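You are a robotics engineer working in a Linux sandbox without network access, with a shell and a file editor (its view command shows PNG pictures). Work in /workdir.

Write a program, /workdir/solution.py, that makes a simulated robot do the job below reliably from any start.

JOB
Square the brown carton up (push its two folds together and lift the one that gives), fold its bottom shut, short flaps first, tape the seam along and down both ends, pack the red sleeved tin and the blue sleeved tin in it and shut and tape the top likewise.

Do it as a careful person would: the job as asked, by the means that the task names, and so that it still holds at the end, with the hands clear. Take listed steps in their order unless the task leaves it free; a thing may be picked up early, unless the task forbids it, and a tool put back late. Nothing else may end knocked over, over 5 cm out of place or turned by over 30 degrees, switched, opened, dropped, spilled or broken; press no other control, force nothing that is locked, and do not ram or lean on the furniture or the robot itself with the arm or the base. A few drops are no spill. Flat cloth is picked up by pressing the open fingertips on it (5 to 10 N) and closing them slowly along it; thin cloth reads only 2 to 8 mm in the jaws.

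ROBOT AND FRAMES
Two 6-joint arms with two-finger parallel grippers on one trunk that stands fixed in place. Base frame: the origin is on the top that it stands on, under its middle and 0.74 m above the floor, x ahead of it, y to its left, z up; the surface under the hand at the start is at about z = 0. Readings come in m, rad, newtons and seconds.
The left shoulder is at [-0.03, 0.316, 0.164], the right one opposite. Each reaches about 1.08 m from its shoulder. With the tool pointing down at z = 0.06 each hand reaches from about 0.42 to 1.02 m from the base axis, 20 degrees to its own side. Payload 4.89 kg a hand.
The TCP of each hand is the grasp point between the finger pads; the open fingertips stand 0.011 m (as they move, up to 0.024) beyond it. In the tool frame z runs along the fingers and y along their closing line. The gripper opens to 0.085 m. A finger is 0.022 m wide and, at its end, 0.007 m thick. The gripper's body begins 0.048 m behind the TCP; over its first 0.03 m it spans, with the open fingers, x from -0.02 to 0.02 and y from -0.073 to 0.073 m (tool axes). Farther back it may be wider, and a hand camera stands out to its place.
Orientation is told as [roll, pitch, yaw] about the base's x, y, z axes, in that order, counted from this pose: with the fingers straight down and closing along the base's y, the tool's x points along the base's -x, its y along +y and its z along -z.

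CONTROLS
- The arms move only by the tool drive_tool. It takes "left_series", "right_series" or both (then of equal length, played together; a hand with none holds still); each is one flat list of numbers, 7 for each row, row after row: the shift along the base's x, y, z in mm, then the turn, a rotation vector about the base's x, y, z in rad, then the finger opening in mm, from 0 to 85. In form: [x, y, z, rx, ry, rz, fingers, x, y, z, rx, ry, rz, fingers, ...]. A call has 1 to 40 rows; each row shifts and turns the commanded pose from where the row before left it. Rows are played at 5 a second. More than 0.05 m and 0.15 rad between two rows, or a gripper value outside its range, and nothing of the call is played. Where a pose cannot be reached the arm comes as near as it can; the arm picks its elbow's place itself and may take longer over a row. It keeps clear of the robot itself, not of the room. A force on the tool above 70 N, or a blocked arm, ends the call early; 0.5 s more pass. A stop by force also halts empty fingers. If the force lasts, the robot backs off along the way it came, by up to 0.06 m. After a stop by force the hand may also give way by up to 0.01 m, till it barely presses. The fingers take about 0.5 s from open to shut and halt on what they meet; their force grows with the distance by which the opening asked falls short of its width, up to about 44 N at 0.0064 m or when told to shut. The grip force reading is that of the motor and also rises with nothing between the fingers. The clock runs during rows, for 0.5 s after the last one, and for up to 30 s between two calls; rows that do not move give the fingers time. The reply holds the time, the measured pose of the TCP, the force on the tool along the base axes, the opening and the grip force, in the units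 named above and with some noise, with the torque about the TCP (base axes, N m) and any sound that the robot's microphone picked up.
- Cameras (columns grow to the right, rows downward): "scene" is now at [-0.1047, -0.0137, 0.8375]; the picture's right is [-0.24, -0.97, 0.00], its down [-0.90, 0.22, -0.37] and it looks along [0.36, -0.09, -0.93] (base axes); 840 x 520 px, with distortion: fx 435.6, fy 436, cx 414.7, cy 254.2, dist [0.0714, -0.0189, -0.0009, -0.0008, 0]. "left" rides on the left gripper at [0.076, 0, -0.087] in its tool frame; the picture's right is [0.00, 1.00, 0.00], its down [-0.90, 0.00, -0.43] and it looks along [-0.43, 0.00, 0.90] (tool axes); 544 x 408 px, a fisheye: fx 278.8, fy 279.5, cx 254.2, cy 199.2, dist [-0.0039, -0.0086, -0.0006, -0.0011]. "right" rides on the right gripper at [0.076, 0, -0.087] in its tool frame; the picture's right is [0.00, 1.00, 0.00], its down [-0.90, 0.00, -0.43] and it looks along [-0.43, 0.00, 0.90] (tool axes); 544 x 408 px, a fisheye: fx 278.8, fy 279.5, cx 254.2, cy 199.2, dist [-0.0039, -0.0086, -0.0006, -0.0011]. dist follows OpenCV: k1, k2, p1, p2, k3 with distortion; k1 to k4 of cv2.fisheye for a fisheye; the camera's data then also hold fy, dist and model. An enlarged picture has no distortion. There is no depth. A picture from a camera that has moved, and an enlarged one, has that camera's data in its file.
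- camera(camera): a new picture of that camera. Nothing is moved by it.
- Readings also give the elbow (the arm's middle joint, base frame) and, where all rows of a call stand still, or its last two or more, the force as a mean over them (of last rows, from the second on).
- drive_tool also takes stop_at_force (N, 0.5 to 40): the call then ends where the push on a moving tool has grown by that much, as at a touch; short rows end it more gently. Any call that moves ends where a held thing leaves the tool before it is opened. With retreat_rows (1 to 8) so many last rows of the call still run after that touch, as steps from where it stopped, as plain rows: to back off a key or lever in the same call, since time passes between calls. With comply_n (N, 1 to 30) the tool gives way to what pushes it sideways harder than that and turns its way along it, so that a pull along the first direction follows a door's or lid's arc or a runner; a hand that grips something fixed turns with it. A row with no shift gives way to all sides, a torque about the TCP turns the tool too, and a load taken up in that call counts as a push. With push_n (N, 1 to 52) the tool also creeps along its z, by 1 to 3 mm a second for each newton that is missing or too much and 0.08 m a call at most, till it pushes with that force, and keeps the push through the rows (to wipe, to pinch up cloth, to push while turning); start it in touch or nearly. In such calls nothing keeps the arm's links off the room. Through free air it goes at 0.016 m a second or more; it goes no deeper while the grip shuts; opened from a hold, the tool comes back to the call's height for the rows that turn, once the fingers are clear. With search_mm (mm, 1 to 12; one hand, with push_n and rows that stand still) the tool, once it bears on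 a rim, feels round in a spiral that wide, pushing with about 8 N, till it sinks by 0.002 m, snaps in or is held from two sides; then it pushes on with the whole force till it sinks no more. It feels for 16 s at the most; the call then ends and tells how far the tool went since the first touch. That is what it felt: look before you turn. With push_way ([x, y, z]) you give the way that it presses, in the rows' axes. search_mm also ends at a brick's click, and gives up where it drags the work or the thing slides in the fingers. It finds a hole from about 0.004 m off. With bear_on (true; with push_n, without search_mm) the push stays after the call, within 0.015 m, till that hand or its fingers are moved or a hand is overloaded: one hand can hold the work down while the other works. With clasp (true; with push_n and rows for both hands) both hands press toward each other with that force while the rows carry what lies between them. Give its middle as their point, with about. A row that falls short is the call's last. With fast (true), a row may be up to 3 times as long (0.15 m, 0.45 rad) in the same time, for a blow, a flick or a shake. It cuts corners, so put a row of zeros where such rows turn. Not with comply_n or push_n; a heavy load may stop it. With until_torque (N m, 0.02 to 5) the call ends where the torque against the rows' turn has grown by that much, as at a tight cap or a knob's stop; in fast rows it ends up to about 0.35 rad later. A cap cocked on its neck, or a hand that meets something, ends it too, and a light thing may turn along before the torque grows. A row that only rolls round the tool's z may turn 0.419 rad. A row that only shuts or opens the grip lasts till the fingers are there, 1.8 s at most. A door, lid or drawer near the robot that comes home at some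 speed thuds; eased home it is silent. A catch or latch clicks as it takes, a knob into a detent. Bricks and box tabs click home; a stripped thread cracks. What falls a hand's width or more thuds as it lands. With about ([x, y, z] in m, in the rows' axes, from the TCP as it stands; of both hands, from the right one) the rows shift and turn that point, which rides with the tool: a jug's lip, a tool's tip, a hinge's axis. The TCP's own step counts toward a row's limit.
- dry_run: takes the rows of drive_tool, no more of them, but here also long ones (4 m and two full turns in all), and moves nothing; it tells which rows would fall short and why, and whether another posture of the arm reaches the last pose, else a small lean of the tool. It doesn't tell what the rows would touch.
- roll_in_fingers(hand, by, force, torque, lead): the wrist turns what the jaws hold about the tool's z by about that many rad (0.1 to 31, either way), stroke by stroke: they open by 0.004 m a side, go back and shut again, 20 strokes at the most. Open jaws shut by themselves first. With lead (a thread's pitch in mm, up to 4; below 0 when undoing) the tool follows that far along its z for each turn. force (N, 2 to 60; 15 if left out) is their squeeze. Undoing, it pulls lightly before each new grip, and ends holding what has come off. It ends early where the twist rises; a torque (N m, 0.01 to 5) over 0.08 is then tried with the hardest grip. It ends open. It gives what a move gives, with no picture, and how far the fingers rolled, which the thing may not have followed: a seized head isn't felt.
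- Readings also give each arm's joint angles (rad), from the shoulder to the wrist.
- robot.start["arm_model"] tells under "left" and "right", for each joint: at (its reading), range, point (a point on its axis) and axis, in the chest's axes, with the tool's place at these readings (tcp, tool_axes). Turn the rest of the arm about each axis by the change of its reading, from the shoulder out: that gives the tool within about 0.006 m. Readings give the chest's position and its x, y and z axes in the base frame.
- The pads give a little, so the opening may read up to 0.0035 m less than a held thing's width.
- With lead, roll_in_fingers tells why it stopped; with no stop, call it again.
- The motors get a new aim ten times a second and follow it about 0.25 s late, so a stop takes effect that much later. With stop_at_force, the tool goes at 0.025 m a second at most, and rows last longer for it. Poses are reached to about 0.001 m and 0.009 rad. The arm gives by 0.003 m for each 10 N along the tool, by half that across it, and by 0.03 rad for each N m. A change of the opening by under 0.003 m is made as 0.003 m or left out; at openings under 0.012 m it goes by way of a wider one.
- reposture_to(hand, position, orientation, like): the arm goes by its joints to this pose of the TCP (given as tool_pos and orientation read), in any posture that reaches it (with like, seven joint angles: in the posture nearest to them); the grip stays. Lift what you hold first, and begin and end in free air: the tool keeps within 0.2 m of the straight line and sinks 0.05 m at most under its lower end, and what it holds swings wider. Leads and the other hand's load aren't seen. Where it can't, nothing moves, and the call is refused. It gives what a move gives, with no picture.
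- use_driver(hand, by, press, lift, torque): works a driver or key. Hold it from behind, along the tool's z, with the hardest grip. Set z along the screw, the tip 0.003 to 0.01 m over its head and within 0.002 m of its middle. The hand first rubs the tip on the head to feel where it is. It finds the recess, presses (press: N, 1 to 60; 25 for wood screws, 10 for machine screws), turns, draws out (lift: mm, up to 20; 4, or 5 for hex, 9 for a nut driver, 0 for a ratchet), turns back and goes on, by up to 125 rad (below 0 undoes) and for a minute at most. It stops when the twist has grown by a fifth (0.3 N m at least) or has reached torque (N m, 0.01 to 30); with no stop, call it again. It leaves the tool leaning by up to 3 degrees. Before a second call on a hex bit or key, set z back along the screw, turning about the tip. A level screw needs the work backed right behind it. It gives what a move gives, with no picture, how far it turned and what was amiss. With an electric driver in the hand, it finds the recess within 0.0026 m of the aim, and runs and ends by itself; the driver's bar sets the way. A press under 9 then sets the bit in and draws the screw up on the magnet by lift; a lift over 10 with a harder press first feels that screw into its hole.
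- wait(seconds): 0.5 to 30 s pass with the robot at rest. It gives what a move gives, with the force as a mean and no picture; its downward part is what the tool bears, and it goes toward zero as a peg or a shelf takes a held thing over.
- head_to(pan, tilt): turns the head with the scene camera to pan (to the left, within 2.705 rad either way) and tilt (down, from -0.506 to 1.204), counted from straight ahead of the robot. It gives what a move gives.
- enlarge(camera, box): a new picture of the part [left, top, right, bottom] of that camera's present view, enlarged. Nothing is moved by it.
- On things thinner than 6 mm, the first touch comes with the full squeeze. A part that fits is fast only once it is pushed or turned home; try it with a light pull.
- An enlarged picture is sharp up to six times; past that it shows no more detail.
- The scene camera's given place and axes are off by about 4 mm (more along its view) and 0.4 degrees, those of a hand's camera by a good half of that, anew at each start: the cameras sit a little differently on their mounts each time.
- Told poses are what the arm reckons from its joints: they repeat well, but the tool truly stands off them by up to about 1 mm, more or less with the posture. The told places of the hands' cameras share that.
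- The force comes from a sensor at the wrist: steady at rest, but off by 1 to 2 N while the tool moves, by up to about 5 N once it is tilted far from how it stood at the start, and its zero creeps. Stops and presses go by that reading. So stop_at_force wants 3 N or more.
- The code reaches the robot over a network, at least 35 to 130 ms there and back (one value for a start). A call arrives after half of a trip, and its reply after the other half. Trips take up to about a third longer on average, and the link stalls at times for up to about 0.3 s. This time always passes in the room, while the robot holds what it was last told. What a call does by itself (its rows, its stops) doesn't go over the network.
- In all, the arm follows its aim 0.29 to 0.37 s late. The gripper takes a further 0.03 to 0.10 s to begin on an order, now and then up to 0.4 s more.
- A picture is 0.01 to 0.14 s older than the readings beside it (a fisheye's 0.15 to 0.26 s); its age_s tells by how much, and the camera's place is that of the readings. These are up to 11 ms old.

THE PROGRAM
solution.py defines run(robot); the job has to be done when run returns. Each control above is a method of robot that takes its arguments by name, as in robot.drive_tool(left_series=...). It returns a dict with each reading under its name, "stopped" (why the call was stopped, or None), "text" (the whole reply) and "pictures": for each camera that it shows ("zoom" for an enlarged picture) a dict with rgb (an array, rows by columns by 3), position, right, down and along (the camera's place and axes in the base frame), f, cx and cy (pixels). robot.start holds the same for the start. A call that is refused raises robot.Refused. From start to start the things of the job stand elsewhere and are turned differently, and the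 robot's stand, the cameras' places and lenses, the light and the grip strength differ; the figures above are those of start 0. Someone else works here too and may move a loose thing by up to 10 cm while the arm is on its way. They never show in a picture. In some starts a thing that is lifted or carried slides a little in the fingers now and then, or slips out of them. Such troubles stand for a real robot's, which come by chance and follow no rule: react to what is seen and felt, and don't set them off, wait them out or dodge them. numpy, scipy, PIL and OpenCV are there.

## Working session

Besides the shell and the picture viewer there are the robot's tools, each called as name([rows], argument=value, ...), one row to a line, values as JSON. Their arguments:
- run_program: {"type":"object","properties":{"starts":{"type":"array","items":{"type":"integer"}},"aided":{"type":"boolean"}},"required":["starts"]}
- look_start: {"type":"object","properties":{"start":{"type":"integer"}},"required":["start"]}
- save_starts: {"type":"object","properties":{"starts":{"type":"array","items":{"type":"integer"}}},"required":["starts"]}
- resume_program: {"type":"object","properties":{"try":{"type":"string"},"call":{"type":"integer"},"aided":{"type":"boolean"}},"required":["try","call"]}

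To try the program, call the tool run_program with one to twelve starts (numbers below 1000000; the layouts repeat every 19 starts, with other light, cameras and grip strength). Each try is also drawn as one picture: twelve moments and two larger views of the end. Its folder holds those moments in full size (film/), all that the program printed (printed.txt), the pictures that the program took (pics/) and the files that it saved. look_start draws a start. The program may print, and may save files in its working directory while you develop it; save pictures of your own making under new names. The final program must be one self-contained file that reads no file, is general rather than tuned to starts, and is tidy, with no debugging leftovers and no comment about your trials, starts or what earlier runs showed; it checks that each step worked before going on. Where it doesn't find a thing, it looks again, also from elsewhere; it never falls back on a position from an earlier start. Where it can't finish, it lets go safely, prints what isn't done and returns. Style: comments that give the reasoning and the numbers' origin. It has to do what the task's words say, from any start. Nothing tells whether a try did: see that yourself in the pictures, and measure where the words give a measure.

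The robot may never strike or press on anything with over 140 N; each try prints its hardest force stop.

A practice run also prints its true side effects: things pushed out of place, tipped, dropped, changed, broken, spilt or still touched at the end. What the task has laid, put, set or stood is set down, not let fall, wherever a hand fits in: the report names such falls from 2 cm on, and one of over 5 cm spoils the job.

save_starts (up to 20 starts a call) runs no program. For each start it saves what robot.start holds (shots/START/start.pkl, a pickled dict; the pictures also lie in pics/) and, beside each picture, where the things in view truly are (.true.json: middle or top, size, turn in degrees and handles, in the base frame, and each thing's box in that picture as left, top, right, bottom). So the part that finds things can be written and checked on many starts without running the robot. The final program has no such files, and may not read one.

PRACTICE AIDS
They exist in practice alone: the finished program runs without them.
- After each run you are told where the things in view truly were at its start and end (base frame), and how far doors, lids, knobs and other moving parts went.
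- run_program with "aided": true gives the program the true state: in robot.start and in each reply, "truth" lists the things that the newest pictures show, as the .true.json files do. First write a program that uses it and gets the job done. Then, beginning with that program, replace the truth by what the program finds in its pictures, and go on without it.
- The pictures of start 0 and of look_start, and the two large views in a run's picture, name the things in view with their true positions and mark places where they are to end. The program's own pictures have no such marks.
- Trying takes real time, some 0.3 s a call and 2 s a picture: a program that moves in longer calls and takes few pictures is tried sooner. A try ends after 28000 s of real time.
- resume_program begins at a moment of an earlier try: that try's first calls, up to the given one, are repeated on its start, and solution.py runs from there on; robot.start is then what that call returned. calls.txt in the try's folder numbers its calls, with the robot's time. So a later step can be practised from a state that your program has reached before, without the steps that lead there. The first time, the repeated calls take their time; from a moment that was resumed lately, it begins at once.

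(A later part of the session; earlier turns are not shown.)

```bash
cd /workdir; cat src/b_arm.py
```

```text
# ------------------------------------------------------------------------------------------- arms

SHUT, OPEN = 0.0, 0.085
NO_LOAD = np.zeros((0, 4))
TOOL_DOWN = np.diag([-1.0, 1.0, -1.0])   # the tool's axes where roll, pitch and yaw read zero

# The right arm's lengths and ranges, as in the robot's arm_model; the left one is its mirror image.
SHOULDER = np.array([0.06, -0.42, 0.164])
UPPER_ARM, FOREARM, SIDE_STEP, WRIST, HAND = 0.425, 0.392, 0.134, 0.1, 0.242
JOINT_LOW = np.array([-2.967, -1.658, 0.035, -1.152, 0.25, -3.054])   # 5th: off the wrist's singularity
JOINT_HIGH = np.array([2.967, 1.955, 2.862, 4.765, 2.89, 3.054])
FOLDED_BACK = np.array([0.1, -0.8, 1.9, 1.6, 2.1, 0.0])   # out of the scene camera's view of the table

# An arm as capsules: base, shoulder, upper arm, elbow, forearm, three wrist parts, the gripper's
# links, its fingertips, the camera and the block opposite it. Against the room each is a row of balls.
RADII = np.array([0.06, 0.06, 0.05, 0.055, 0.038, 0.04, 0.04, 0.04, 0.024, 0.012, 0.02, 0.026])
LINKS, FINGERS = 8, 9
BALL_COUNTS = [2, 2, 8, 3, 9, 4, 4, 4, 5, 4, 2, 1]
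BALL_PART = np.repeat(np.arange(len(RADII)), BALL_COUNTS)
BALL_SHARE = np.concatenate([np.linspace(0, 1, count) for count in BALL_COUNTS])[:, None]
# Parts that can meet, with the gap at which the controller starts to hold them apart.
PAIR_A, PAIR_B, PAIR_GAP = map(np.array, zip(
    *[(a, b, 0.038 if a < LINKS else 0.032 if a == LINKS else 0.022) for a in range(5, 12) for b in range(3)],
    *[(a, b, 0.03) for a in range(7, 12) for b in (3, 4)], (4, 0, 0.03), (4, 1, 0.03)))
# The head's post, its foot and its bracket, as capsules.
POST_FROM = np.array([[0, 0, 0.1], [0, 0, 0], [0.05, 0, 0.09]])
POST_TO = np.array([[-0.12, 0, 0.8], [0, 0, 0.05], [-0.06, 0, 0.09]])
POST_RADII = np.array([0.03, 0.055, 0.03])
MOUNTS = [(pose(foot * (X + Y)), np.array([half, half, 0.02]))   # where the post and the arms stand on the table
          for foot, half in ((0 * Z, 0.05), (SHOULDER, 0.06), (SHOULDER * [1, -1, 1], 0.06))]


def fingertip(rotation, opening, towards):
    """In the tool frame, the point of the fingertips that lies farthest in a direction."""
    reach = np.interp(opening, [0, 0.03, 0.05, 0.07, 0.085], [0.024, 0.0236, 0.0215, 0.017, 0.011])
    corners = np.array([[x, side * (opening / 2 + y), reach]
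                        for x in (-0.011, 0.011) for y in (0, 0.007) for side in (1, -1)])
    along = corners @ rotation.T @ towards
    return corners[along > along.max() - 1e-4].mean(0)


def touching(point, rotation, opening, towards):
    """The tool pose whose fingertips, pushing in a direction, just touch a point."""
    return placed(fingertip(rotation, opening, towards), point, rotation)


def leaning(away, lean, camera):
    """A hand that comes from above, its wrist leant in the direction `away`, its camera on one side."""
    return axes(-Z * cos(lean) - away * sin(lean), camera)


class Arm:
    """One arm: its geometry, its last readings and what it was last told."""

    def __init__(self, side):
        self.side = side
        self.mirror = np.diag([1, -1 if side == "left" else 1, 1, 1.0])
        self.aim = None             # the commanded pose; rows are steps from it
        self.opening = OPEN
        self.load = NO_LOAD         # what the hand holds, as balls in the tool frame

    def read(self, reply):
        def reading(name):
            return np.array(reply[f"{self.side}_{name}"])

        self.tool = pose(reading("tool_pos"), Rotation.from_euler("xyz", reading("orientation")).as_matrix() @ TOOL_DOWN)
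        self.joints = np.delete(reading("joint angles"), 2)   # the third of the seven is a dummy
        self.force, self.torque, self.width = reading("wrist_force"), reading("wrist_torque"), reading("grip_width")

    def solve(self, tools):
        """Joint angles for tool poses (elbow up, wrist unflipped), and which of the poses are in reach."""
        tools = self.mirror @ tools @ self.mirror
        x, z = tools[..., :3, 0], tools[..., :3, 2]
        wrist = tools[..., :3, 3] - HAND * z - SHOULDER
        radius = norm(wrist[..., :2])
        pan = wrapped(np.arctan2(wrist[..., 1], wrist[..., 0]) - np.arcsin(np.minimum(SIDE_STEP / radius, 1)), 2 * np.pi)
        ahead = np.stack([np.cos(pan), np.sin(pan), 0 * pan], -1)
        bend = np.arccos(np.clip(dot(z, np.cross(Z, ahead)), -1, 1))
        pitch = np.arctan2(-dot(z, ahead), -z[..., 2])
        link = ahead * np.cos(pitch)[..., None] - Z * np.sin(pitch)[..., None]
        out, up = dot(wrist - WRIST * link, ahead), (wrist - WRIST * link)[..., 2]
        cosine = (out ** 2 + up ** 2 - UPPER_ARM ** 2 - FOREARM ** 2) / (2 * UPPER_ARM * FOREARM)
        elbow = np.arccos(np.clip(cosine, -1, 1))
        lift = np.arctan2(out, up) - np.arctan2(FOREARM * np.sin(elbow), UPPER_ARM + FOREARM * np.cos(elbow))
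        middle = (JOINT_LOW[3] + JOINT_HIGH[3]) / 2
        nod = middle + wrapped(lift + elbow - pitch - middle, 2 * np.pi)
        roll = np.arctan2(dot(np.cross(x, link), z), -dot(link, x))
        return np.stack([pan, lift, elbow, nod, bend, roll], -1), (radius > SIDE_STEP) & (np.abs(cosine) < 1)

    def shape(self, joints, opening=OPEN):
        """The tool poses at these joint angles, and both ends of each capsule."""
        pan, lift, elbow, nod, bend, roll = (joints[..., k, None] for k in range(6))
        ahead = X * np.cos(pan) + Y * np.sin(pan)
        aside = np.cross(Z, ahead)
        upper = Z * np.cos(lift) + ahead * np.sin(lift)
        fore = Z * np.cos(lift + elbow) + ahead * np.sin(lift + elbow)
        pitch = lift + elbow - nod
        link = ahead * np.cos(pitch) - Z * np.sin(pitch)
        z = aside * np.cos(bend) - (Z * np.cos(pitch) + ahead * np.sin(pitch)) * np.sin(bend)
        x = -link * np.cos(roll) - np.cross(z, link) * np.sin(roll)
        base = SHOULDER + 0 * ahead
        knee = base + 0.007 * aside + UPPER_ARM * upper
        first = knee + FOREARM * fore
        second = first + (SIDE_STEP - 0.007) * aside
        third = second + WRIST * link
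        tools = np.zeros(joints.shape[:-1] + (4, 4))
        tools[..., :3, :], tools[..., 3, 3] = np.stack([x, np.cross(z, x), z, third + HAND * z], -1), 1
        tip = opening / 2 + 0.003
        capsules = [(base - 0.1 * Z, base + 0.02 * Z), (base + 0.038 * aside, base + 0.158 * aside),
                    (base + 0.138 * aside, base + 0.138 * aside + 0.4 * upper),
                    (knee + 0.02 * aside, knee + 0.14 * aside), (knee + 0.01 * fore, knee + 0.39 * fore),
                    (first - 0.02 * aside, first + 0.12 * aside), (second - 0.01 * link, second + 0.11 * link),
                    (third - 0.02 * z, third + 0.11 * z)]
        capsules += [(apply(tools, a), apply(tools, b)) for a, b in (
            ([0, -0.05, -0.05], [0, 0.05, -0.05]), ([0, -tip, 0.002], [0, tip, 0.002]),
            ([0.05, 0, -0.112], [0.083, 0, -0.1]), ([-0.04, 0, -0.103], [-0.04, 0, -0.103]))]
        starts, ends = (np.stack(points, -2) @ self.mirror[:3, :3] for points in zip(*capsules))
        return self.mirror @ tools @ self.mirror, starts, ends

    def body(self, joints, opening, load):
        """The arm with its load as balls, and its room from its own parts, the post and its joints' ends."""
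        tools, a, b = self.shape(joints, opening)
        own = segment_distance(a[..., PAIR_A, :], b[..., PAIR_A, :], a[..., PAIR_B, :], b[..., PAIR_B, :])
        own = (own - RADII[PAIR_A] - RADII[PAIR_B] - PAIR_GAP).min(-1)
        centres = np.concatenate([a[..., BALL_PART, :] * (1 - BALL_SHARE) + b[..., BALL_PART, :] * BALL_SHARE,
                                  apply(tools, load[:, :3])], -2)
        radii = np.concatenate([RADII[BALL_PART], load[:, 3]]) + 0 * centres[..., 0]
        post = segment_distance(centres[..., None, :], centres[..., None, :], POST_FROM, POST_TO) - POST_RADII
        limits = np.minimum(joints - JOINT_LOW, JOINT_HIGH - joints).min(-1) * 0.2   # 0.05 rad counts as 1 cm
        # The arm's own shape is known better than the room's, so a third of the room will do there.
        room = np.minimum(np.minimum(3 * own, limits), (post.min(-1) - radii).min(-1))
        return np.concatenate([centres, radii[..., None]], -1), room

    def balls(self):
        return self.body(self.joints, self.width, self.load)[0]


class Move:
    """One way to do something with one hand: the tool's poses, and whatever names that way."""

    def __init__(self, poses, way=None):
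        self.poses, self.way = list(poses), way
        self.arm = self.opening = self.balls = self.room = None   # known once it has been rated
        self.moved = NO_LOAD   # the balls of a thing that it moves along


MAP_LOW, MAP_STEP, MAP_SHAPE = np.array([-0.2, -1.2]), 0.005, (190, 380)   # the table map's corner, cell, x by y
CLUTTER_HEIGHT = 0.06   # other things on the bench, leaflets apart, are no taller
ENOUGH, PLENTY = 0.012, 0.02   # room with which to stop searching, and beyond which a move gets no better


def map_value(table_map, points):
    cell = np.clip(np.rint((points[..., :2] - MAP_LOW) / MAP_STEP).astype(int), 0, np.array(MAP_SHAPE) - 1)
    return table_map[cell[..., 0], cell[..., 1]]


def map_of(balls):
    """Each map cell's distance from where these balls come low enough to meet a thing on the table; below 0 there."""
    taken = np.zeros(MAP_SHAPE, np.uint8)
    for x, y, z, radius in balls[balls[:, 2] - balls[:, 3] < CLUTTER_HEIGHT]:
        across = max(0.012, np.sqrt(radius ** 2 - max(z - CLUTTER_HEIGHT, 0) ** 2))
        cv2.circle(taken, np.rint(([x, y] - MAP_LOW) / MAP_STEP).astype(int)[::-1].tolist(), round(across / MAP_STEP), 1, -1)
    taken = cv2.morphologyEx(taken, cv2.MORPH_CLOSE, np.ones((7, 7)))   # the balls sample the moves with gaps
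    return (distance_transform_edt(taken == 0) - distance_transform_edt(taken)) * MAP_STEP


class Cell:
    """Both arms in their room: chooses among moves, finds ways and drives."""

    def __init__(self, robot):
        self.robot = robot
        self.left, self.right = self.arms = Arm("left"), Arm("right")
        self.blocks = {"mounts": MOUNTS}      # by name, lists of (pose, half sizes) to keep clear of
        self.clutter = np.zeros(MAP_SHAPE)    # each map cell's distance from anything but bare table
        self.heard = ""
        self.note(robot.start)
        for arm in self.arms:
            arm.aim = arm.tool

    def note(self, reply):
        for arm in self.arms:
            arm.read(reply)
        self.heard += str(reply.get("heard") or "")

    def other(self, arm):
        return self.right if arm is self.left else self.left

    def room_at(self, balls, skip=()):
        """Each ball's room from the clutter and from all blocks but those named."""
        centres = balls[..., :3]
        room = np.hypot(map_value(self.clutter, centres), np.maximum(centres[..., 2] - CLUTTER_HEIGHT, 0))
        for name, blocks in self.blocks.items():
            for block in () if name in skip else blocks:
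                room = np.minimum(room, block_distance(centres, *block))
        return room - balls[..., 3]

    def arm_room(self, arm, joints, opening, load, work=None):
        """An arm's balls and least room at these joint angles; its gripper and load may touch `work`."""
        balls, own = arm.body(joints, opening, load)
        part = np.concatenate([BALL_PART, np.full(len(load), FINGERS)])
        room = self.room_at(balls, [work])
        room = np.where(part == FINGERS, room + 0.01, np.minimum(room, balls[..., 2] - balls[..., 3] + 0.01))
        for block in self.blocks.get(work, ()):   # the work's place is known well, so less room will do
            near = block_distance(balls[..., :3], *block) - balls[..., 3] + 0.01
            room = np.where((part == LINKS) | (part == FINGERS), room, np.minimum(room, near))
        return balls, np.minimum(own, room[..., part > 1].min(-1))   # base and shoulder cannot give way

    def rate(self, arm, moves, opening, load=NO_LOAD, work=None, beside=None):
        """Note each move's least room and the arm's balls along it, and return the rooms.

        `beside` are the other arm's balls meanwhile; without them it counts as folded back.
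        """
        if not moves:
            return np.zeros(0)
        joints, reached = arm.solve(np.array([move.poses for move in moves]))
        balls, room = self.arm_room(arm, joints, opening, load, work)
        smooth = np.abs(np.diff(joints, axis=1)).max((1, 2), initial=0) < 2.5   # no joint has to go round
        room = np.where(reached.all(1) & smooth, room.min(1), -1)
        beside = self.other(arm).body(FOLDED_BACK, OPEN, NO_LOAD)[0] if beside is None else beside
        if len(beside) and (room > 0).any():
            room[room > 0] = np.minimum(room[room > 0], ball_distance(balls[room > 0], beside) - 0.005)
        for move, move.balls, move.room in zip(moves, balls, room):
            move.arm, move.opening = arm, opening
        return room

    @staticmethod
    def merit(room):
        """Room counts up to PLENTY; earlier moves in a list are liked a little better."""
        return np.where(room > 0, np.minimum(room, PLENTY) - np.linspace(0, 0.006, len(room)), -np.inf)

    def choose(self, arm, moves, opening, load=NO_LOAD, work=None, beside=None):
        """The roomiest of the moves."""
        room = self.rate(arm, moves, opening, load, work, beside)
        if not (room > 0).any():
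            raise Trouble(f"the {arm.side} arm has no room to work on the {work}")
        return moves[self.merit(room).argmax()]

    def choose_pair(self, left_moves, left_opening, right_moves, right_opening, work):
        """The roomiest pair of moves for both hands at once."""
        left_merit = self.merit(self.rate(self.left, left_moves, left_opening, work=work, beside=NO_LOAD))
        right_room = self.rate(self.right, right_moves, right_opening, work=work, beside=NO_LOAD)
        rights = [move for move in right_moves if move.room > 0]
        best, pair = -np.inf, None
        for k in np.argsort(-left_merit)[:12] if rights else ():
            room = np.minimum(right_room[right_room > 0], left_moves[k].room)
            room = np.minimum(room, ball_distance(np.array([move.balls for move in rights]), left_moves[k].balls) - 0.005)
            merit = self.merit(room) - 0.006 * k / len(left_moves)
            if merit.max() > best:
                best, pair, least = merit.max(), (left_moves[k], rights[merit.argmax()]), room[merit.argmax()]
        if pair is None:
            raise Trouble(f"the arms have no room to work on the {work} together")
        pair[0].room = pair[1].room = least
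        return pair

    def drive(self, paths, step=0.045, swing=0.14, guard=None, settle=False):
        """Take hands through lists of poses in step, at most `step` m and `swing` rad a row.

        With `guard` (N) an unexpected touch ends the move. `settle` ends it with still rows, so
        that the force is read as a mean.
        """
        rows = {arm: [arm.aim] for arm in paths}
        for k in range(max(map(len, paths.values()))):
            goals = {arm: path[min(k, len(path) - 1)] for arm, path in paths.items()}
            count = int(max((apart(rows[arm][-1], goal) / np.array([step, swing])).max()
                            for arm, goal in goals.items()) - 1e-6) + 1
            for arm, goal in goals.items():
                rows[arm] += [blend(rows[arm][-1], goal, (n + 1) / count) for n in range(count)]
        series = {}
        for arm, poses in rows.items():
            poses += poses[-1:] * 3 * settle
            series[arm] = np.array([[*(b[:3, 3] - a[:3, 3]) * 1000, *twist(a, b), arm.opening * 1000]
                                    for a, b in zip(poses, poses[1:])])
        for first in range(0, max(map(len, series.values())), 40):
            call = {f"{arm.side}_series": part[first:first + 40].ravel().tolist() for arm, part in series.items()}
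            reply = self.robot.drive_tool(**call, **({"stop_at_force": guard} if guard else {}))
            self.note(reply)
            for arm, poses in rows.items():
                arm.aim = poses[min(first + 40, len(poses) - 1)]
                short, cut_off = apart(arm.aim, arm.tool)[0], f"{arm.side} hand out of reach" in reply["text"]
                if reply["stopped"] or cut_off:
                    arm.aim = arm.tool   # after either, the controller goes on from where the tool is
                if short > (0.004 if cut_off else 0.02) and not reply["stopped"]:
                    raise Trouble(f"the {arm.side} arm fell short")
            if "left the tool" in str(reply["stopped"]) and not any(len(arm.load) for arm in paths):
                # Card that both fingers only pushed on can count as held; that is no reason to stop.
                row = first + int(re.search(r"row (\d+)", reply["stopped"])[1])
                return self.drive({arm: poses[row:] for arm, poses in rows.items()}, step, swing, guard, settle)
            if reply["stopped"]:
                raise Trouble(f"a move was stopped ({reply['stopped']})")

    def grip(self, arm, opening):
        arm.opening = opening
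        self.drive({arm: [arm.aim]}, settle=True)

    def wait(self, seconds):
        self.note(self.robot.wait(seconds=seconds))

    def press(self, arm, direction, force, give, unloaded):
        """Creep until the tool pushes with `force` N; it yields by `give` m per N; `unloaded` reads as none."""
        for _ in range(8):
            missing = force - (unloaded - arm.force) @ direction
            if abs(missing) < 0.7 + 0.1 * force:
                return
            self.drive({arm: [pose(direction * np.clip(missing * give, -0.006, 0.006)) @ arm.aim]}, 0.003, settle=True)
        raise Trouble(f"the {arm.side} hand found nothing to press on")

    def way_to(self, arm, goal, opening):
        """Tool poses that take an arm through free air to the joint angles `goal`."""
        other = self.other(arm).balls()

        def clearance(joints):
            balls, room = self.arm_room(arm, joints, max(opening, arm.width), arm.load)
            # A wrist over its own base would leave the first joint's angle open for the controller.
            reach = (UPPER_ARM * np.sin(joints[:, 1]) + FOREARM * np.sin(joints[:, 1] + joints[:, 2])
                     + WRIST * np.cos(joints[:, 1] + joints[:, 2] - joints[:, 3]))
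            return np.min([room, ball_distance(balls, other) - 0.01, reach - 0.05], 0)

        if clearance(goal[None])[0] < -0.012:
            raise Trouble(f"the {arm.side} arm's goal is not free")
        corners = find_path(clearance, arm.joints, goal, np.full(6, 0.7), 0.018)
        poses = [arm.tool]
        for a, b in zip(corners, corners[1:]):
            fine = arm.shape(np.linspace(a, b, int(np.abs(b - a).max() / 0.01) + 2))[0]
            for this, following in zip(fine, fine[1:]):
                if (apart(poses[-1], following) > np.array([0.044, 0.135])).any():
                    poses.append(this)
            poses += [fine[-1]] * 2   # a still row keeps the arm from cutting the corner
        return poses[1:]

    def travel(self, arm, goal, opening=None, staying=None):
        """Go through free air to a tool pose. The other arm makes way first, unless it is staying."""
        if staying is None:
            self.fold_back(self.other(arm))
        arm.opening = arm.opening if opening is None else opening
        poses = self.way_to(arm, arm.solve(goal)[0], arm.opening)
        # Counting the rows from where the tool is, rather than from its aim, cancels the arm's sag.
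        arm.aim = arm.tool
        self.drive({arm: poses[:-1] + [goal]})
        arm.aim = arm.tool

    def begin(self, *moves, staying=None):
        """Bring the hands to the first poses of their moves."""
        for move in moves:
            self.travel(move.arm, move.poses[0], move.opening, staying)
            staying = move.arm

    def play(self, moves, first, last, *pace, **options):
        """Drive the poses from `first` up to `last` of one move, or of two together."""
        self.drive({move.arm: move.poses[first:last] for move in moves}, *pace, **options)

    def fold_back(self, *arms):
        """Take arms out of the way and out of the scene camera's view."""
        for arm in sorted(arms, key=lambda arm: -arm.tool[2, 3]):
            if np.abs(arm.joints - FOLDED_BACK)[:5].max() > 0.1:
                poses = self.way_to(arm, FOLDED_BACK, arm.opening)
                arm.aim = arm.tool
                self.drive({arm: poses})
```

```bash
cd /workdir; cat src/c_things.py
```

```text
# ----------------------------------------------------------------------------------------- things

# The carton: 0.2 x 0.15 x 0.1 m inside, of 4 mm card, its flaps hinged at the card's inner face.
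CARD, FLAP = 0.004, 0.075
INNER = np.array([0.1, 0.075, 0.05])   # half sizes
OUTER = INNER + CARD
# Lying flat, its frame is at the middle of the wide wall that lies on the table, x towards the fold
# that gives and y towards its top. The other fold stays on the table.
FIXED_FOLD, GIVING_FOLD, FLAT_HALF_WIDTH = -0.1, 0.25, INNER[2] + FLAP
FLAT_MIDDLE = (FIXED_FOLD + GIVING_FOLD) / 2

# A tin's frame is on the table under its middle, x along it.
TIN = np.array([0.0585, 0.0285, 0.021])   # half sizes
TINS = "red tin", "blue tin"

# The tape gun lies on its side. Its frame is on the table under the middle of its outline, x to the
# nose, y to the roll's side.
ROLLER, ROLLER_RADIUS = np.array([0.141, -0.05, 0.029]), 0.0125
HANDLE_LINE, HANDLE_WIDTH = -0.018, 0.022
GUN_BALLS = np.array(
    [[0.141, -0.05, z, 0.0135] for z in (0.012, 0.029, 0.046)] + [[0.115, -0.035, z, 0.02] for z in (0.018, 0.04)]
    + [[0.085, -0.025, 0.029, 0.034], [-0.015, -0.025, 0.025, 0.033]]
    + [[0.033 + 0.028 * cos(a), 0.0095 + 0.028 * sin(a), 0.029, 0.033] for a in range(0, 360, 60)]
    + [[x, HANDLE_LINE, 0.029, 0.018] for x in np.arange(-0.14, -0.03, 0.025)])
TIN_BALLS = np.array([[x, y, TIN[2], 0.024] for x in (-0.04, 0, 0.04) for y in (-0.01, 0.01)])

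# Blocks of the loose things: middle and half sizes.
BLOCKS = {"gun": [([0.033, 0.0095, 0.029], [0.05, 0.05, 0.029]), ([0.11, -0.035, 0.029], [0.045, 0.028, 0.029]),
                  ([-0.085, HANDLE_LINE, 0.027], [0.068, 0.012, 0.02])],
          "carton": [([FLAT_MIDDLE, 0, 0.006], [0.175, FLAT_HALF_WIDTH, 0.006])],
          **{name: [(TIN[2] * Z, TIN)] for name in TINS}}


def blocks_of(name, place):
    return [(place @ pose(middle), np.array(half)) for middle, half in BLOCKS[name]]


def load_of(name, grip):
    """A held thing as balls in the tool frame; `grip` is the tool's pose in the thing's frame."""
    balls = GUN_BALLS if name == "gun" else TIN_BALLS
    return laid_out(inverse(grip), balls)[0]


def footprint(x_from, x_to, half_width):
    """A rectangle on the table as a grid of points (balls without size)."""
    return np.array([[x, y, 0.005, 0] for x in sweep(x_from, x_to, 0.025) for y in sweep(-half_width, half_width, 0.025)])


CARTON_POINTS = footprint(FIXED_FOLD, GIVING_FOLD, FLAT_HALF_WIDTH)


FLAP_SIDES = X, -X, Y, -Y   # the short flaps, then the long ones


class Box:
    """The opened carton. Its frame is at the middle of its walls, x along the seams, z to its top."""

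    def __init__(self, frame, shut=(), folded=(0, 0, 0, 0), angle=90):
        self.shut = shut       # the ends that are taped: -1 the bottom, 1 the top
        self.folded = folded   # how far each upper flap is folded in
        self.angle = angle     # between its walls
        self.low, self.high = (end * (OUTER + Z * (0 if end in shut else FLAP - CARD)) for end in (-1, 1))
        self.frame = raised(frame, -self.lowest(frame))
        self.upper_end = round(frame[2, 2])   # 0 while it lies on a wall

    def but(self, **changes):
        return Box(**{"frame": self.frame, "shut": self.shut, "folded": self.folded, "angle": self.angle, **changes})

    def lowest(self, frame):
        return apply(frame, list(product(*zip(self.low, self.high))))[:, 2].min()

    def points(self):
        """A grid through the box with its flaps, as balls without size in its own frame."""
        return np.array([[*point, 0] for point in product(*[sweep(low, high, 0.04) for low, high in zip(self.low, self.high)])])

    def ground(self):
        """The frame on the table under it with x along the seam, pointing away from the robot or to its left."""
        x, y, yaw = table_place(self.frame)
        return on_table(x, y, 45 + wrapped(yaw - 45, 180))

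    def top(self):
        """Height of the upper long flaps' outside once they are shut."""
        return self.frame[2, 3] + OUTER[2]

    def solid(self):
        return [(self.frame @ pose((self.low + self.high) / 2), (self.high - self.low) / 2)]

    def walls(self):
        """Blocks for the box standing open at the top, with all its upper flaps up."""
        height = (self.top() - CARD + FLAP) / 2
        return [(self.ground() @ pose(side * axis * (OUTER - CARD / 2) + Z * height),
                 OUTER * (X + Y - axis) + axis * CARD / 2 + Z * height) for axis in (X, Y) for side in (1, -1)]

    def body(self, *extras):
        """Blocks for the standing box up to its shut upper flaps, and more given in its ground frame."""
        parts = [(Z * self.top() / 2, OUTER * (X + Y) + Z * self.top() / 2), *extras]
        return [(self.ground() @ pose(middle), np.array(half)) for middle, half in parts]

    def roofed(self):
        """Blocks for the standing box with its upper long flaps sprung back half way."""
        return self.body(([0, 0, self.top()], [INNER[0], 0.04, 0.05]))

    def plates(self):
        """The walls, flaps and taped ends, each as a corner and the two sides from there; and the edges that show."""
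        half = INNER + CARD / 2
        slant = 2 * half[1] * (X * cos(self.angle) - Y * sin(self.angle))   # the wall at +y stays where it is
        behind, ahead = half * (Y - X), half * (Y + X)
        feet = (ahead + slant, ahead), (behind, behind + slant), (ahead, behind), (behind + slant, ahead + slant)
        plates = [(a - half * Z, b - a, 2 * half * Z) for a, b in feet]
        edges = [(a - half * Z, a + half * Z) for a, _ in feet]
        for end in (1, -1):
            if end in self.shut:
                plates.append((behind + end * half * Z, ahead - behind, slant))
                edges += [(a + end * half * Z, b + end * half * Z) for a, b in feet]
                continue
            for (a, b), side, angle in zip(feet, FLAP_SIDES, self.folded if end == self.upper_end else (0, 0, 0, 0)):
                hinge = end * Z * (INNER[2] - CARD * abs(side[0]))   # the short flaps' creases lie lower
                a, b, flap = a + hinge, b + hinge, FLAP * (end * Z * cos(angle) - side * sin(angle))
                plates.append((a, b - a, flap))
                edges += [(a + flap, b + flap), (a, a + flap), (b, b + flap)] + [(a, b)] * int(angle > 25)
        return np.array(plates), edges
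```

```bash
cd /workdir; cat src/d_see.py
```

```text
# ---------------------------------------------------------------------------------------- pictures

# Colours are handled as logarithms of red, green and blue. Differences of these do not change with
# the light's strength or cast. Each vector below weighs them into one quality.
LIGHT = np.array([1, 1, 1]) / 3
RED = np.array([1, -1.7, 0.7])      # about 1 more on sleeve and gun than on wood, card or tape
BLUE = np.array([-1, 0, 1])         # about 1.5 more on the blue sleeve, 0.5 more on anything grey
CONTRAST = np.array([LIGHT, [3, -3, 0], [0, -3, 3]])   # hue counts thrice, as it varies little in wood


class Picture:
    """A camera's picture. The balls `hiding` mask the robot's own parts; `mount` is the camera's true pose in its told one."""

    def __init__(self, data, hiding, mount=np.eye(4)):
        camera = pose(data["position"], np.column_stack([data["right"], data["down"], data["along"]])) @ mount
        self.position, self.rotation = camera[:3, 3], camera[:3, :3]
        self.focal, self.centre = np.array([data["f"], data.get("fy", data["f"])]), np.array([data["cx"], data["cy"]])
        self.model, self.distortion = data.get("model"), data.get("dist")
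        self.image = np.dstack([np.log(data["rgb"].astype(np.float32) + 8), np.ones(data["rgb"].shape[:2], np.float32)])
        self.blurred = {}
        self.hide(hiding)

    def project(self, points):
        x, y, z = np.moveaxis(((points - self.position) @ self.rotation).astype(np.float32), -1, 0)
        if self.model == "fisheye":
            radius = np.hypot(x, y) + 1e-9
            angle = np.arctan2(radius, z)
            scale = angle * np.polyval([*self.distortion[3::-1], 1], angle ** 2) / radius
            x, y = x * scale, y * scale
        else:
            x, y = (np.clip(v / np.maximum(z, 0.01), -1.5, 1.5) for v in (x, y))
            if self.model:
                k1, k2, p1, p2, k3 = map(float, self.distortion)
                square = x * x + y * y
                scale = 1 + square * (k1 + square * (k2 + square * k3))
                x, y = (x * scale + 2 * p1 * x * y + p2 * (square + 2 * x * x),
                        y * scale + 2 * p2 * x * y + p1 * (square + 2 * y * y))
        return (np.stack([x, y], -1) * self.focal + self.centre).astype(np.float32)

    def hide(self, balls):
        """Mark what lies behind these balls as not seen."""
        seen = self.image[..., 3].copy()
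        for *centre, radius in balls:
            sight = centre - self.position
            if sight @ self.rotation[:, 2] > radius:
                across = axes(sight, self.rotation[:, 0])
                rim = [centre + radius * across @ [cos(angle), sin(angle), 0] for angle in range(0, 360, 30)]
                cv2.fillConvexPoly(seen, np.rint(self.project(np.array(rim))).astype(np.int32), 0)
        self.image, self.blurred = np.dstack([self.image[..., :3], seen]), {}

    def sample(self, points, blur):
        """The colours at these points, smoothed over `blur` metres there, and how far each is seen (0 to 1)."""
        pixels = self.project(points).reshape(-1, 2)
        sigma = max(0.5, round(2 * blur * self.focal[0] / norm(points.reshape(-1, 3)[0] - self.position)) / 2)
        if sigma not in self.blurred:
            self.blurred[sigma] = cv2.GaussianBlur(self.image, (0, 0), sigma)
        rows = np.resize(pixels, (len(pixels) // 1000 + 1, 1000, 2))   # remap takes no very long rows
        values = cv2.remap(self.blurred[sigma], rows, None, cv2.INTER_LINEAR).reshape(-1, 4)[:len(pixels)]
        values = values.reshape(points.shape[:-1] + (4,))
        return values[..., :3], values[..., 3]


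def step_of(colour, strength):
    """An edge with about this much more of a colour on its inside."""
    return lambda inside, on, outside: (inside - outside) @ colour / strength


def any_step(inside, on, outside):
    return norm((inside - outside) @ CONTRAST.T) / 0.3


def dark_line(strength):
    return lambda inside, on, outside: (np.minimum(inside @ LIGHT, outside @ LIGHT) - on @ LIGHT) / strength


def any_edge(*colours):
    return np.maximum(any_step(*colours), dark_line(0.3)(*colours))


PIECE = 4   # samples to a piece of an edge; they are averaged first, which evens out wood grain and noise
UNSEEN = 0.33   # what a piece out of sight scores: more than a missing one, less than one that is met


def straight(a, b, outward, pieces):
    """An edge from a to b as sample points, and the direction across it."""
    share = ((np.arange(pieces * PIECE) + 0.5) / (pieces * PIECE)).reshape(pieces, PIECE, 1)
    points = np.array(a) * (1 - share) + np.array(b) * share
    return points, outward + 0 * points


def circle(middle, radius, pieces):
    angles = np.linspace(0, 360, pieces * PIECE, endpoint=False).reshape(pieces, PIECE, 1)
    outward = X * cos(angles) + Y * sin(angles)
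    return middle + radius * outward, outward


def joined(*edges):
    return tuple(np.concatenate(part) for part in zip(*edges))


class Outline:
    """The edges by which a thing is known, in groups that each have their own look."""

    def __init__(self, *groups):
        self.groups, self.pieces = groups, sum(len(points) for _, (points, _) in groups)

    def score(self, picture, frames, width, groups=None):
        """How well the edges are met (0 to 1) at each of the poses, probing `width` metres to either side."""
        total, count = np.zeros(len(frames)), 0
        for look, (points, outward) in self.groups[:groups]:
            probes = np.stack([points - width * outward, points, points + width * outward])
            for first in range(0, len(frames), 2000):
                colours, seen = picture.sample(apply(frames[first:first + 2000], probes.reshape(-1, 3)), width / 2)
                strength = np.maximum(look(*np.moveaxis(colours.reshape(-1, *probes.shape).mean(3), 1, 0)), 0)
                is_seen = seen.reshape(-1, *probes.shape[:3]).min((1, 3)) > 0.95
                total[first:first + 2000] += np.where(is_seen, strength / (strength + 0.4), UNSEEN).sum(1)
            count += len(points)
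        return total / count

    def refine(self, picture, frame, width, reach=(0, 0)):
        """The best pose near one, and its score. First all within `reach` (metres, degrees) are tried."""
        size = max(norm(points[..., :2]).max() for _, (points, _) in self.groups)
        finest = max(0.0015, 1.6 * norm(frame[:3, 3] - picture.position) / picture.focal[0])   # some pixels wide

        def best_of(shifts, turns, probe):
            steps = np.array(list(product(shifts, shifts, turns)))
            frames = shifted(frame, steps)
            scores = self.score(picture, frames, probe) - 1e-4 * norm(steps / (np.abs(steps).max(0) + 1e-9))
            return frames[scores.argmax()], scores.max(), not steps[scores.argmax()].any()

        frame = best_of(sweep(-reach[0], reach[0], width), sweep(-reach[1], reach[1], np.degrees(width / size)), width)[0]
        for probe in np.geomspace(width, finest / 4, 6):
            for _ in range(6):
                steps = np.array([-0.4, 0, 0.4]) * probe
                frame, score, stays = best_of(steps, np.degrees(steps / size), max(probe, finest))
                if stays:
                    break
        return frame, score

    def search(self, picture, points, pivots, yaws, width):
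        """The best pose, and its score, of all that have one of the thing's `pivots` at one of the points."""
        if not len(points):
            return None, 0
        frames = np.array([placed(np.array(pivot), 0 * Z, turn(Z, yaw)) for pivot, yaw in product(pivots, yaws)])
        frames = np.repeat(frames[None], len(points), 0)
        frames[..., :3, 3] += points[:, None]
        frames = frames.reshape(-1, 4, 4)
        frames = frames[np.argsort(-self.score(picture, frames, width, groups=1))[:3000]]
        frames, found = frames[np.argsort(-self.score(picture, frames, width))], []
        while len(frames) and len(found) < 4:
            found.append(self.refine(picture, frames[0], width))
            frames = frames[np.abs(frames - frames[0]).max((1, 2)) > 0.06]
        return max(found, key=lambda result: result[1])


def tin_outline(colour):
    """The sleeve is 71 mm long. Of each side's upper and lower edge, one borders the colour, whichever way it is seen."""
    length, width, height, sleeve = *TIN[:2], 2 * TIN[2], 0.0355
    return Outline(
        (step_of(colour, 1), joined(*[straight([s * sleeve, -width, height], [s * sleeve, width, height], s * X, 3) for s in (1, -1)])),
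        (step_of(colour, 1), joined(*[straight([-sleeve, s * width, z], [sleeve, s * width, z], s * Y, 3) for s in (1, -1) for z in (0, height)])),
        (any_step, joined(*[straight([s * length, -width, height], [s * length, width, height], s * X, 2) for s in (1, -1)],
                          *[straight([e * sleeve, s * width, height], [e * length, s * width, height], s * Y, 1) for s in (1, -1) for e in (1, -1)])))


HUB = np.array([0.033, 0.0095, 0.054])
SLIT = np.array([0.052, 0.0875, 0.01])   # the middle of one slit between the flat carton's upper flaps


def gun_outline():
    """The red hub and handle, the roll's rim and the roller's black end."""
    return Outline(
        (step_of(RED, 0.7), circle(HUB, 0.037, 10)),
        (step_of(RED, 0.7), joined(*[straight([-0.148, HANDLE_LINE + s * 0.0105, z], [-0.035, HANDLE_LINE + s * 0.0105, z], s * Y, 4)
                                     for s in (1, -1) for z in (0.014, 0.044)],
                                   *[straight([x, HANDLE_LINE - 0.007, 0.042], [x, HANDLE_LINE + 0.007, 0.042], s * X, 2)
                                     for x, s in ((-0.153, -1), (-0.025, 1))])),
        (any_step, circle(HUB, 0.053, 10)),
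        (step_of(-LIGHT, 0.7), circle(ROLLER * (X + Y) + Z * HUB[2], ROLLER_RADIUS, 4)))


def carton_outline():
    """The flat carton's slits, rim and creases. The slits lie off its middle, which tells the two folds apart."""
    rim, crease, left, right = FLAT_HALF_WIDTH + 0.001, INNER[2], FIXED_FOLD + 0.003, GIVING_FOLD
    return Outline(
        (dark_line(0.4), joined(*[straight([SLIT[0], s * (crease + 0.003), SLIT[2]], [SLIT[0], s * (rim - 0.003), SLIT[2]], X, 3) for s in (1, -1)])),
        (any_step, joined(*[straight([left, s * rim, 0.007], [SLIT[0], s * rim, 0.011], s * Y, 4) for s in (1, -1)],
                          *[straight([SLIT[0], s * rim, 0.013], [right, s * rim, 0.012], s * Y, 5) for s in (1, -1)],
                          straight([left, -rim, 0.007], [left, rim, 0.007], -X, 7), straight([right, -rim, 0.012], [right, rim, 0.012], X, 7))),
        (dark_line(0.05), joined(*[straight([left, s * crease, 0.008], [right, s * crease, 0.014], Y, 4) for s in (1, -1)])))


def box_outline(box, picture):
    """The box's edges that its own walls and flaps do not hide in a picture."""
    plates, edges = box.plates()
    points, along = joined(*[straight(a, b, b - a, round(norm(b - a) / 0.035)) for a, b in edges])
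    sight = unit(apply(inverse(box.frame), picture.position) - points)
    hidden = np.zeros(len(points), bool)
    for corner, *sides in plates:
        normal = np.cross(*sides)
        distance = (corner - points) @ normal / (sight @ normal + 1e-12)
        shares = (points + distance[..., None] * sight - corner) @ np.transpose([side / (side @ side) for side in sides])
        hidden |= ((distance > 0.008) & (np.abs(shares - 0.5) < 0.495).all(-1)).any(1)
    return Outline((any_edge, (points[~hidden], unit(np.cross(along, sight))[~hidden])))


def fit_box(picture, box, reach):
    """The box at the best pose within `reach` (metres, degrees) of where it is thought to be, and its score."""
    for width in 0.006, 0.003:   # what it hides of itself changes as it is moved
        frame, score = box_outline(box, picture).refine(picture, box.frame, width, reach)
        box, reach = box.but(frame=frame), (0, 0)
    return box, score


def best_shape(picture, boxes):
    """Of several shapes of the box, the one with the most edges met."""
    outlines = [box_outline(box, picture) for box in boxes]
    return boxes[np.argmax([(outline.score(picture, box.frame[None], 0.003)[0] - UNSEEN) * outline.pieces
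                            for box, outline in zip(boxes, outlines)])]


def fit_flaps(picture, box):
    """The box with each upper flap at the angle that it shows."""
    for k in 2, 3, 0, 1:
        if k > 1 or min(box.folded[2:]) < 30:   # folded long flaps hide the short ones
            angles = [box.folded[k], *range(-15, 91, 3)]
            box = best_shape(picture, [box.but(folded=box.folded[:k] + (angle,) + box.folded[k + 1:]) for angle in angles])
    return box


# The leaflets are A3 sheets on stands that lean back. Their frame is at the middle of the lower edge.
LEAFLET_HALF_WIDTH, LEAFLET_LENGTH, LEAFLET_SLOPE = 0.21, 0.297, X * sin(27) + Z * cos(27)


def leaflet_outline():
    foot = Y * LEAFLET_HALF_WIDTH
    return Outline(
        (step_of(LIGHT + BLUE, 0.8), straight(-foot, foot, -X, 8)),
        (step_of(LIGHT + BLUE, 0.8), joined(*[straight(s * foot, s * foot + 0.12 * LEAFLET_SLOPE, s * Y, 3) for s in (1, -1)])))


def leaflet_block(place):
    """The sheet with 2 cm behind it."""
    return place @ pose(0 * Z, axes(LEAFLET_SLOPE, X)) @ pose([0.01, 0, LEAFLET_LENGTH / 2]), np.array([0.01, LEAFLET_HALF_WIDTH, LEAFLET_LENGTH / 2])


OUTLINES = {"gun": gun_outline(), "red tin": tin_outline(RED), "blue tin": tin_outline(BLUE / 1.5), "carton": carton_outline()}
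MAP_POINTS = np.insert(MAP_LOW + MAP_STEP * np.moveaxis(np.indices(MAP_SHAPE), 0, -1), 2, 0, -1)


def table_colour(colours, seen):
    """The wood's colour: the median of all that is brownish within the arms' reach."""
    return np.median(colours[(seen > 0.95) & (colours @ BLUE < -0.2) & (norm(MAP_POINTS - [0.3, -0.1, 0]) < 0.6)], 0)


def find(picture, name, near=None):
    """The best pose for a loose thing anywhere in a picture, or within 20 cm of a pose, and its score."""
    outline = OUTLINES[name]
    height = {"gun": HUB[2], "carton": SLIT[2]}.get(name, 2 * TIN[2])
    points = MAP_POINTS + height * Z
    colours, seen = picture.sample(points, 0.001)
    if name == "carton":   # a slit is much darker than the plain brown card on both sides of it
        closed = cv2.morphologyEx(colours, cv2.MORPH_CLOSE, np.ones((3, 3)))
        plain = cv2.morphologyEx(closed, cv2.MORPH_GRADIENT, np.ones((7, 7))).max(-1) < 0.3
        clue = (closed - colours) @ LIGHT * plain * (norm((closed - table_colour(colours, seen)) @ CONTRAST.T) < 0.6)
        pivots, yaws, width, least = (SLIT, SLIT * [1, -1, 1]), range(0, 360, 2), 0.005, 0.1
    else:
        clue = cv2.blur((colours - table_colour(colours, seen)) @ (BLUE / 1.5 if name == "blue tin" else RED) * seen, (7, 7))
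        pivots, yaws = ([HUB], range(0, 360, 5)) if name == "gun" else ([height * Z], range(0, 180, 10))
        width, least = 0.006, 0.35
    possible = (seen > 0.95) & (points[..., 0] < 0.62) & (near is None or norm(MAP_POINTS - near[:3, 3]) < 0.2)
    clue = np.where(possible, clue, 0).ravel()
    order = np.argsort(-clue)[:400]
    return outline.search(picture, points.reshape(-1, 3)[order[clue[order] > least]], pivots, yaws, width)


def find_leaflets(picture):
    outline, found = leaflet_outline(), []
    points = MAP_POINTS[(MAP_POINTS[..., 0] > 0.3) & (MAP_POINTS[..., 0] < 0.62)].reshape(-1, MAP_SHAPE[1], 3)[:, ::3].reshape(-1, 3)
    for _ in range(2):
        place, score = outline.search(picture, points, [0 * Z], range(-16, 17, 4), 0.006)
        found += [place] * int(score > FOUND)
        points = points[np.abs(points[:, 1] - place[1, 3]) > 2 * LEAFLET_HALF_WIDTH]
    return found


def strange_cells(picture, places):
    """The map cells that show anything but bare table and the loose things at these places, and those seen at all."""
    colours, seen = picture.sample(MAP_POINTS, 0.002)
    difference = colours - table_colour(colours, seen)
    # Shadows change the wood's lightness softly and its hue hardly; things differ in hue or have sharp edges.
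    sharp = cv2.morphologyEx((colours @ LIGHT).astype(np.float32), cv2.MORPH_GRADIENT, np.ones((3, 3)))
    # The gun's handle, which is off the table, casts a sharp and reddish one, though.
    shaded = np.min([block_distance(MAP_POINTS, *block) for block in blocks_of("gun", places["gun"])], 0) < 0.06
    strange = ((np.abs(difference @ BLUE) > 0.25) | (difference @ RED > 0.25) | (sharp > 0.4)) & (seen > 0.95) & ~shaded
    shown = picture.project(MAP_POINTS)
    for name, place in places.items():
        for frame, half in blocks_of(name, place):
            hull = cv2.convexHull(picture.project(apply(frame, np.array(list(product((1, -1), repeat=3))) * (half + [0.014, 0.014, 0]))))
            covered = np.zeros(picture.image.shape[:2], np.uint8)
            cv2.fillConvexPoly(covered, np.rint(hull).astype(np.int32), 1)
            strange &= cv2.remap(covered, shown, None, cv2.INTER_NEAREST) == 0
    return strange, seen > 0.95


def clutter_map(pictures, places):
    """Each map cell's distance from anything but bare table and the loose things."""
    strange, seen = np.any([strange_cells(picture, places) for picture in pictures], 0)
    strange = cv2.morphologyEx(strange.astype(np.uint8), cv2.MORPH_OPEN, np.ones((2, 2)))
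    _, labels, stats, _ = cv2.connectedComponentsWithStats(strange)
    strange = (stats[:, cv2.CC_STAT_AREA] > 12)[labels] & (labels > 0)   # smaller specks are knots in the wood
    strange = cv2.morphologyEx(strange.astype(np.uint8), cv2.MORPH_CLOSE, np.ones((7, 7))) > 0   # wooden parts look like table
    nearest = distance_transform_edt(~seen, return_distances=False, return_indices=True)
    return distance_transform_edt(~strange[tuple(nearest)]) * MAP_STEP   # what is hidden is taken to be like its surroundings


POST_BALLS = np.array([[*a + (b - a) * share, radius] for a, b, radius in zip(POST_FROM, POST_TO, POST_RADII)
                       for share in sweep(0, 0.85, 0.03)])   # its top is behind the scene camera
# The caps' outlines from the head, with the arms folded back, measured at a height of 0.22 m.
CAPS, CAP_RADII = np.array([[0.0574, 0.4147, 0.22], [0.0574, -0.4167, 0.22]]), np.array([0.059, 0.0535, 0])
FOUND = 0.42   # an outline scores about 0.55 on its thing, and below this elsewhere
HEAD_PANS, HEAD_TILT = (-0.15, -0.7, 0.4), 1.2   # the first looks at the table between the arms


class Eyes:
    """Takes pictures and finds the things in them."""

    def __init__(self, cell):
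        self.cell, self.robot = cell, cell.robot
        self.mount = np.eye(4)   # the scene camera's true pose in its told one
        self.pan = self.overview = None

    def clear_view(self, pan=HEAD_PANS[0]):
        self.cell.fold_back(*self.cell.arms)
        if pan != self.pan:
            self.robot.head_to(pan=pan, tilt=HEAD_TILT)
            self.pan = pan

    def scene_picture(self, data):
        return Picture(data, np.vstack([POST_BALLS, *[arm.balls() + [0, 0, 0, 0.012] for arm in self.cell.arms]]), self.mount)

    def look(self, pan=HEAD_PANS[0]):
        self.clear_view(pan)
        return self.scene_picture(self.robot.camera(camera="scene")["pictures"]["scene"])

    def calibrate(self):
        """Correct the scene camera by the blue caps on the arms' bases; untold, it is off by 1 cm on the table."""
        self.clear_view()
        picture = self.overview = Picture(self.robot.camera(camera="scene")["pictures"]["scene"], NO_LOAD)
        points, outward = circle(0 * Z, 1, 16)
        outline = Outline((any_step, (points * CAP_RADII, outward)))
        caps = [outline.refine(picture, pose(cap), 0.004, (0.024, 0)) for cap in CAPS]
        if min(score for _, score in caps) > FOUND:
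            true, shown = ((np.array(points) - picture.position) @ picture.rotation for points in (CAPS, [cap[:3, 3] for cap, _ in caps]))
            # The least turn and shift, weighed by their told spreads, that bring both caps within half a millimetre.
            error = least_squares(lambda error: [*np.cross(unit(Rotation.from_rotvec(error[:3]).apply(shown)), true - error[3:]).ravel() / 0.0005,
                                                 *error / [0.007, 0.007, 0.007, 0.004, 0.004, 0.008]], np.zeros(6)).x
            self.mount = pose(error[3:], Rotation.from_rotvec(error[:3]).as_matrix())

    def close_up(self, middle, radius):
        """An enlarged part of the scene camera's view."""
        self.clear_view()
        whole = self.overview
        centre, half = whole.project(middle), radius * whole.focal[0] / norm(middle - whole.position)
        size = whole.image.shape[1::-1]
        box = np.clip([centre - half, centre + half], 0, size).ravel()
        return self.scene_picture(self.robot.enlarge(camera="scene", box=[int(edge) for edge in box])["pictures"]["zoom"])

    def hand_picture(self, arm):
        self.cell.wait(0.5)   # its pictures are up to 0.26 s old
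        fingers = [[*apply(arm.tool, [0, side * (arm.width / 2 + out), along]), radius] for side in (1, -1)
                   for out, along, radius in ((0.004, 0.01, 0.014), (0.008, -0.008, 0.016), (0.016, -0.03, 0.022), (-0.02, -0.068, 0.025))]
        hiding = np.vstack([fingers, POST_BALLS, self.cell.other(arm).balls()])
        return Picture(self.robot.camera(camera=arm.side)["pictures"][arm.side], hiding)

    def views(self):
        """Pictures of the table from ever other places."""
        for pan in HEAD_PANS:
            yield self.look(pan)
        for arm, x, y in ((self.cell.right, 0.4, -0.45), (self.cell.right, 0.3, -0.7), (self.cell.left, 0.35, 0.05)):
            with suppress(Trouble):
                self.cell.travel(arm, pose([x, y, 0.36], TOOL_DOWN))
                yield self.hand_picture(arm)

    def find_things(self, names, known):
        """The places of loose things, and the pictures that it took. `known` are the places of others."""
        places, pictures = {}, []
        for picture in self.views():
            pictures.append(picture)
            for name in sorted(set(names) - set(places), key=lambda name: name != "gun"):
                place, score = find(self.without_gun(picture, name, {**known, **places}), name)
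                if score > FOUND:
                    places[name] = place
            if len(places) == len(names):
                return places, pictures
        raise Trouble("could not find the " + " and the ".join(sorted(set(names) - set(places))))

    @staticmethod
    def without_gun(picture, name, places):
        """The gun's red hub can pass for the red tin, so it is masked for that."""
        if name != "red tin" or "gun" not in places:
            return picture
        picture = copy(picture)
        picture.hide([[*apply(places["gun"], HUB), 0.04]])
        return picture

    def survey(self):
        """Find the loose things, and note all else on the bench as things to keep clear of."""
        cell = self.cell
        # Until the bench has been seen, the hands keep above the leaflets' height and go no farther ahead.
        cell.drive({arm: [raised(arm.aim, max(0, 0.42 - arm.aim[2, 3]))] for arm in cell.arms})
        cell.blocks["bench"] = [(pose([0.75, 0, 0]), np.array([0.5, 2, 0.3])),
                                (pose(X * (max(arm.tool[0, 3] for arm in cell.arms) + 0.25)), np.array([0.1, 2, 2]))]
        self.calibrate()
        places, pictures = self.find_things(list(OUTLINES), {})
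        pictures = [picture for picture in pictures if picture.model != "fisheye"]
        leaflets = [place for picture in pictures for place in find_leaflets(picture)]
        cell.clutter = clutter_map(pictures, places)
        if leaflets:   # their stands are 17 cm deep, so the wall is no nearer than that behind them
            wall = pose(X * (max(place[0, 3] for place in leaflets) + 0.27)), np.array([0.1, 2, 2])
            cell.blocks["bench"] = [wall, *map(leaflet_block, leaflets)]
        return places

    def loose_thing(self, name, places, arm):
        """Where a thing is that a hand is lined up on; someone may have moved it meanwhile."""
        picture = self.without_gun(self.hand_picture(arm), name, places)
        place, score = OUTLINES[name].refine(picture, places[name], 0.003, (0.012, 5))
        if score > FOUND and (apart(place, places[name]) < np.array([0.007, 0.06])).all():
            return places[name]   # that is within this camera's own error
        place, score = find(picture, name, places[name])
        if score < FOUND:
            place = self.find_things([name], places)[0][name]
        if name in TINS and place[:3, 0] @ places[name][:3, 0] < 0:
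            place = place @ on_table(0, 0, 180)
        return place

    def flat_carton(self, place):
        """Where the flat carton is, which should be near this place."""
        seen, score = OUTLINES["carton"].refine(self.close_up(apply(place, FLAT_MIDDLE * X), 0.26), place, 0.004, (0.025, 8))
        return seen if score > FOUND else self.find_things(["carton"], {})[0]["carton"]
```

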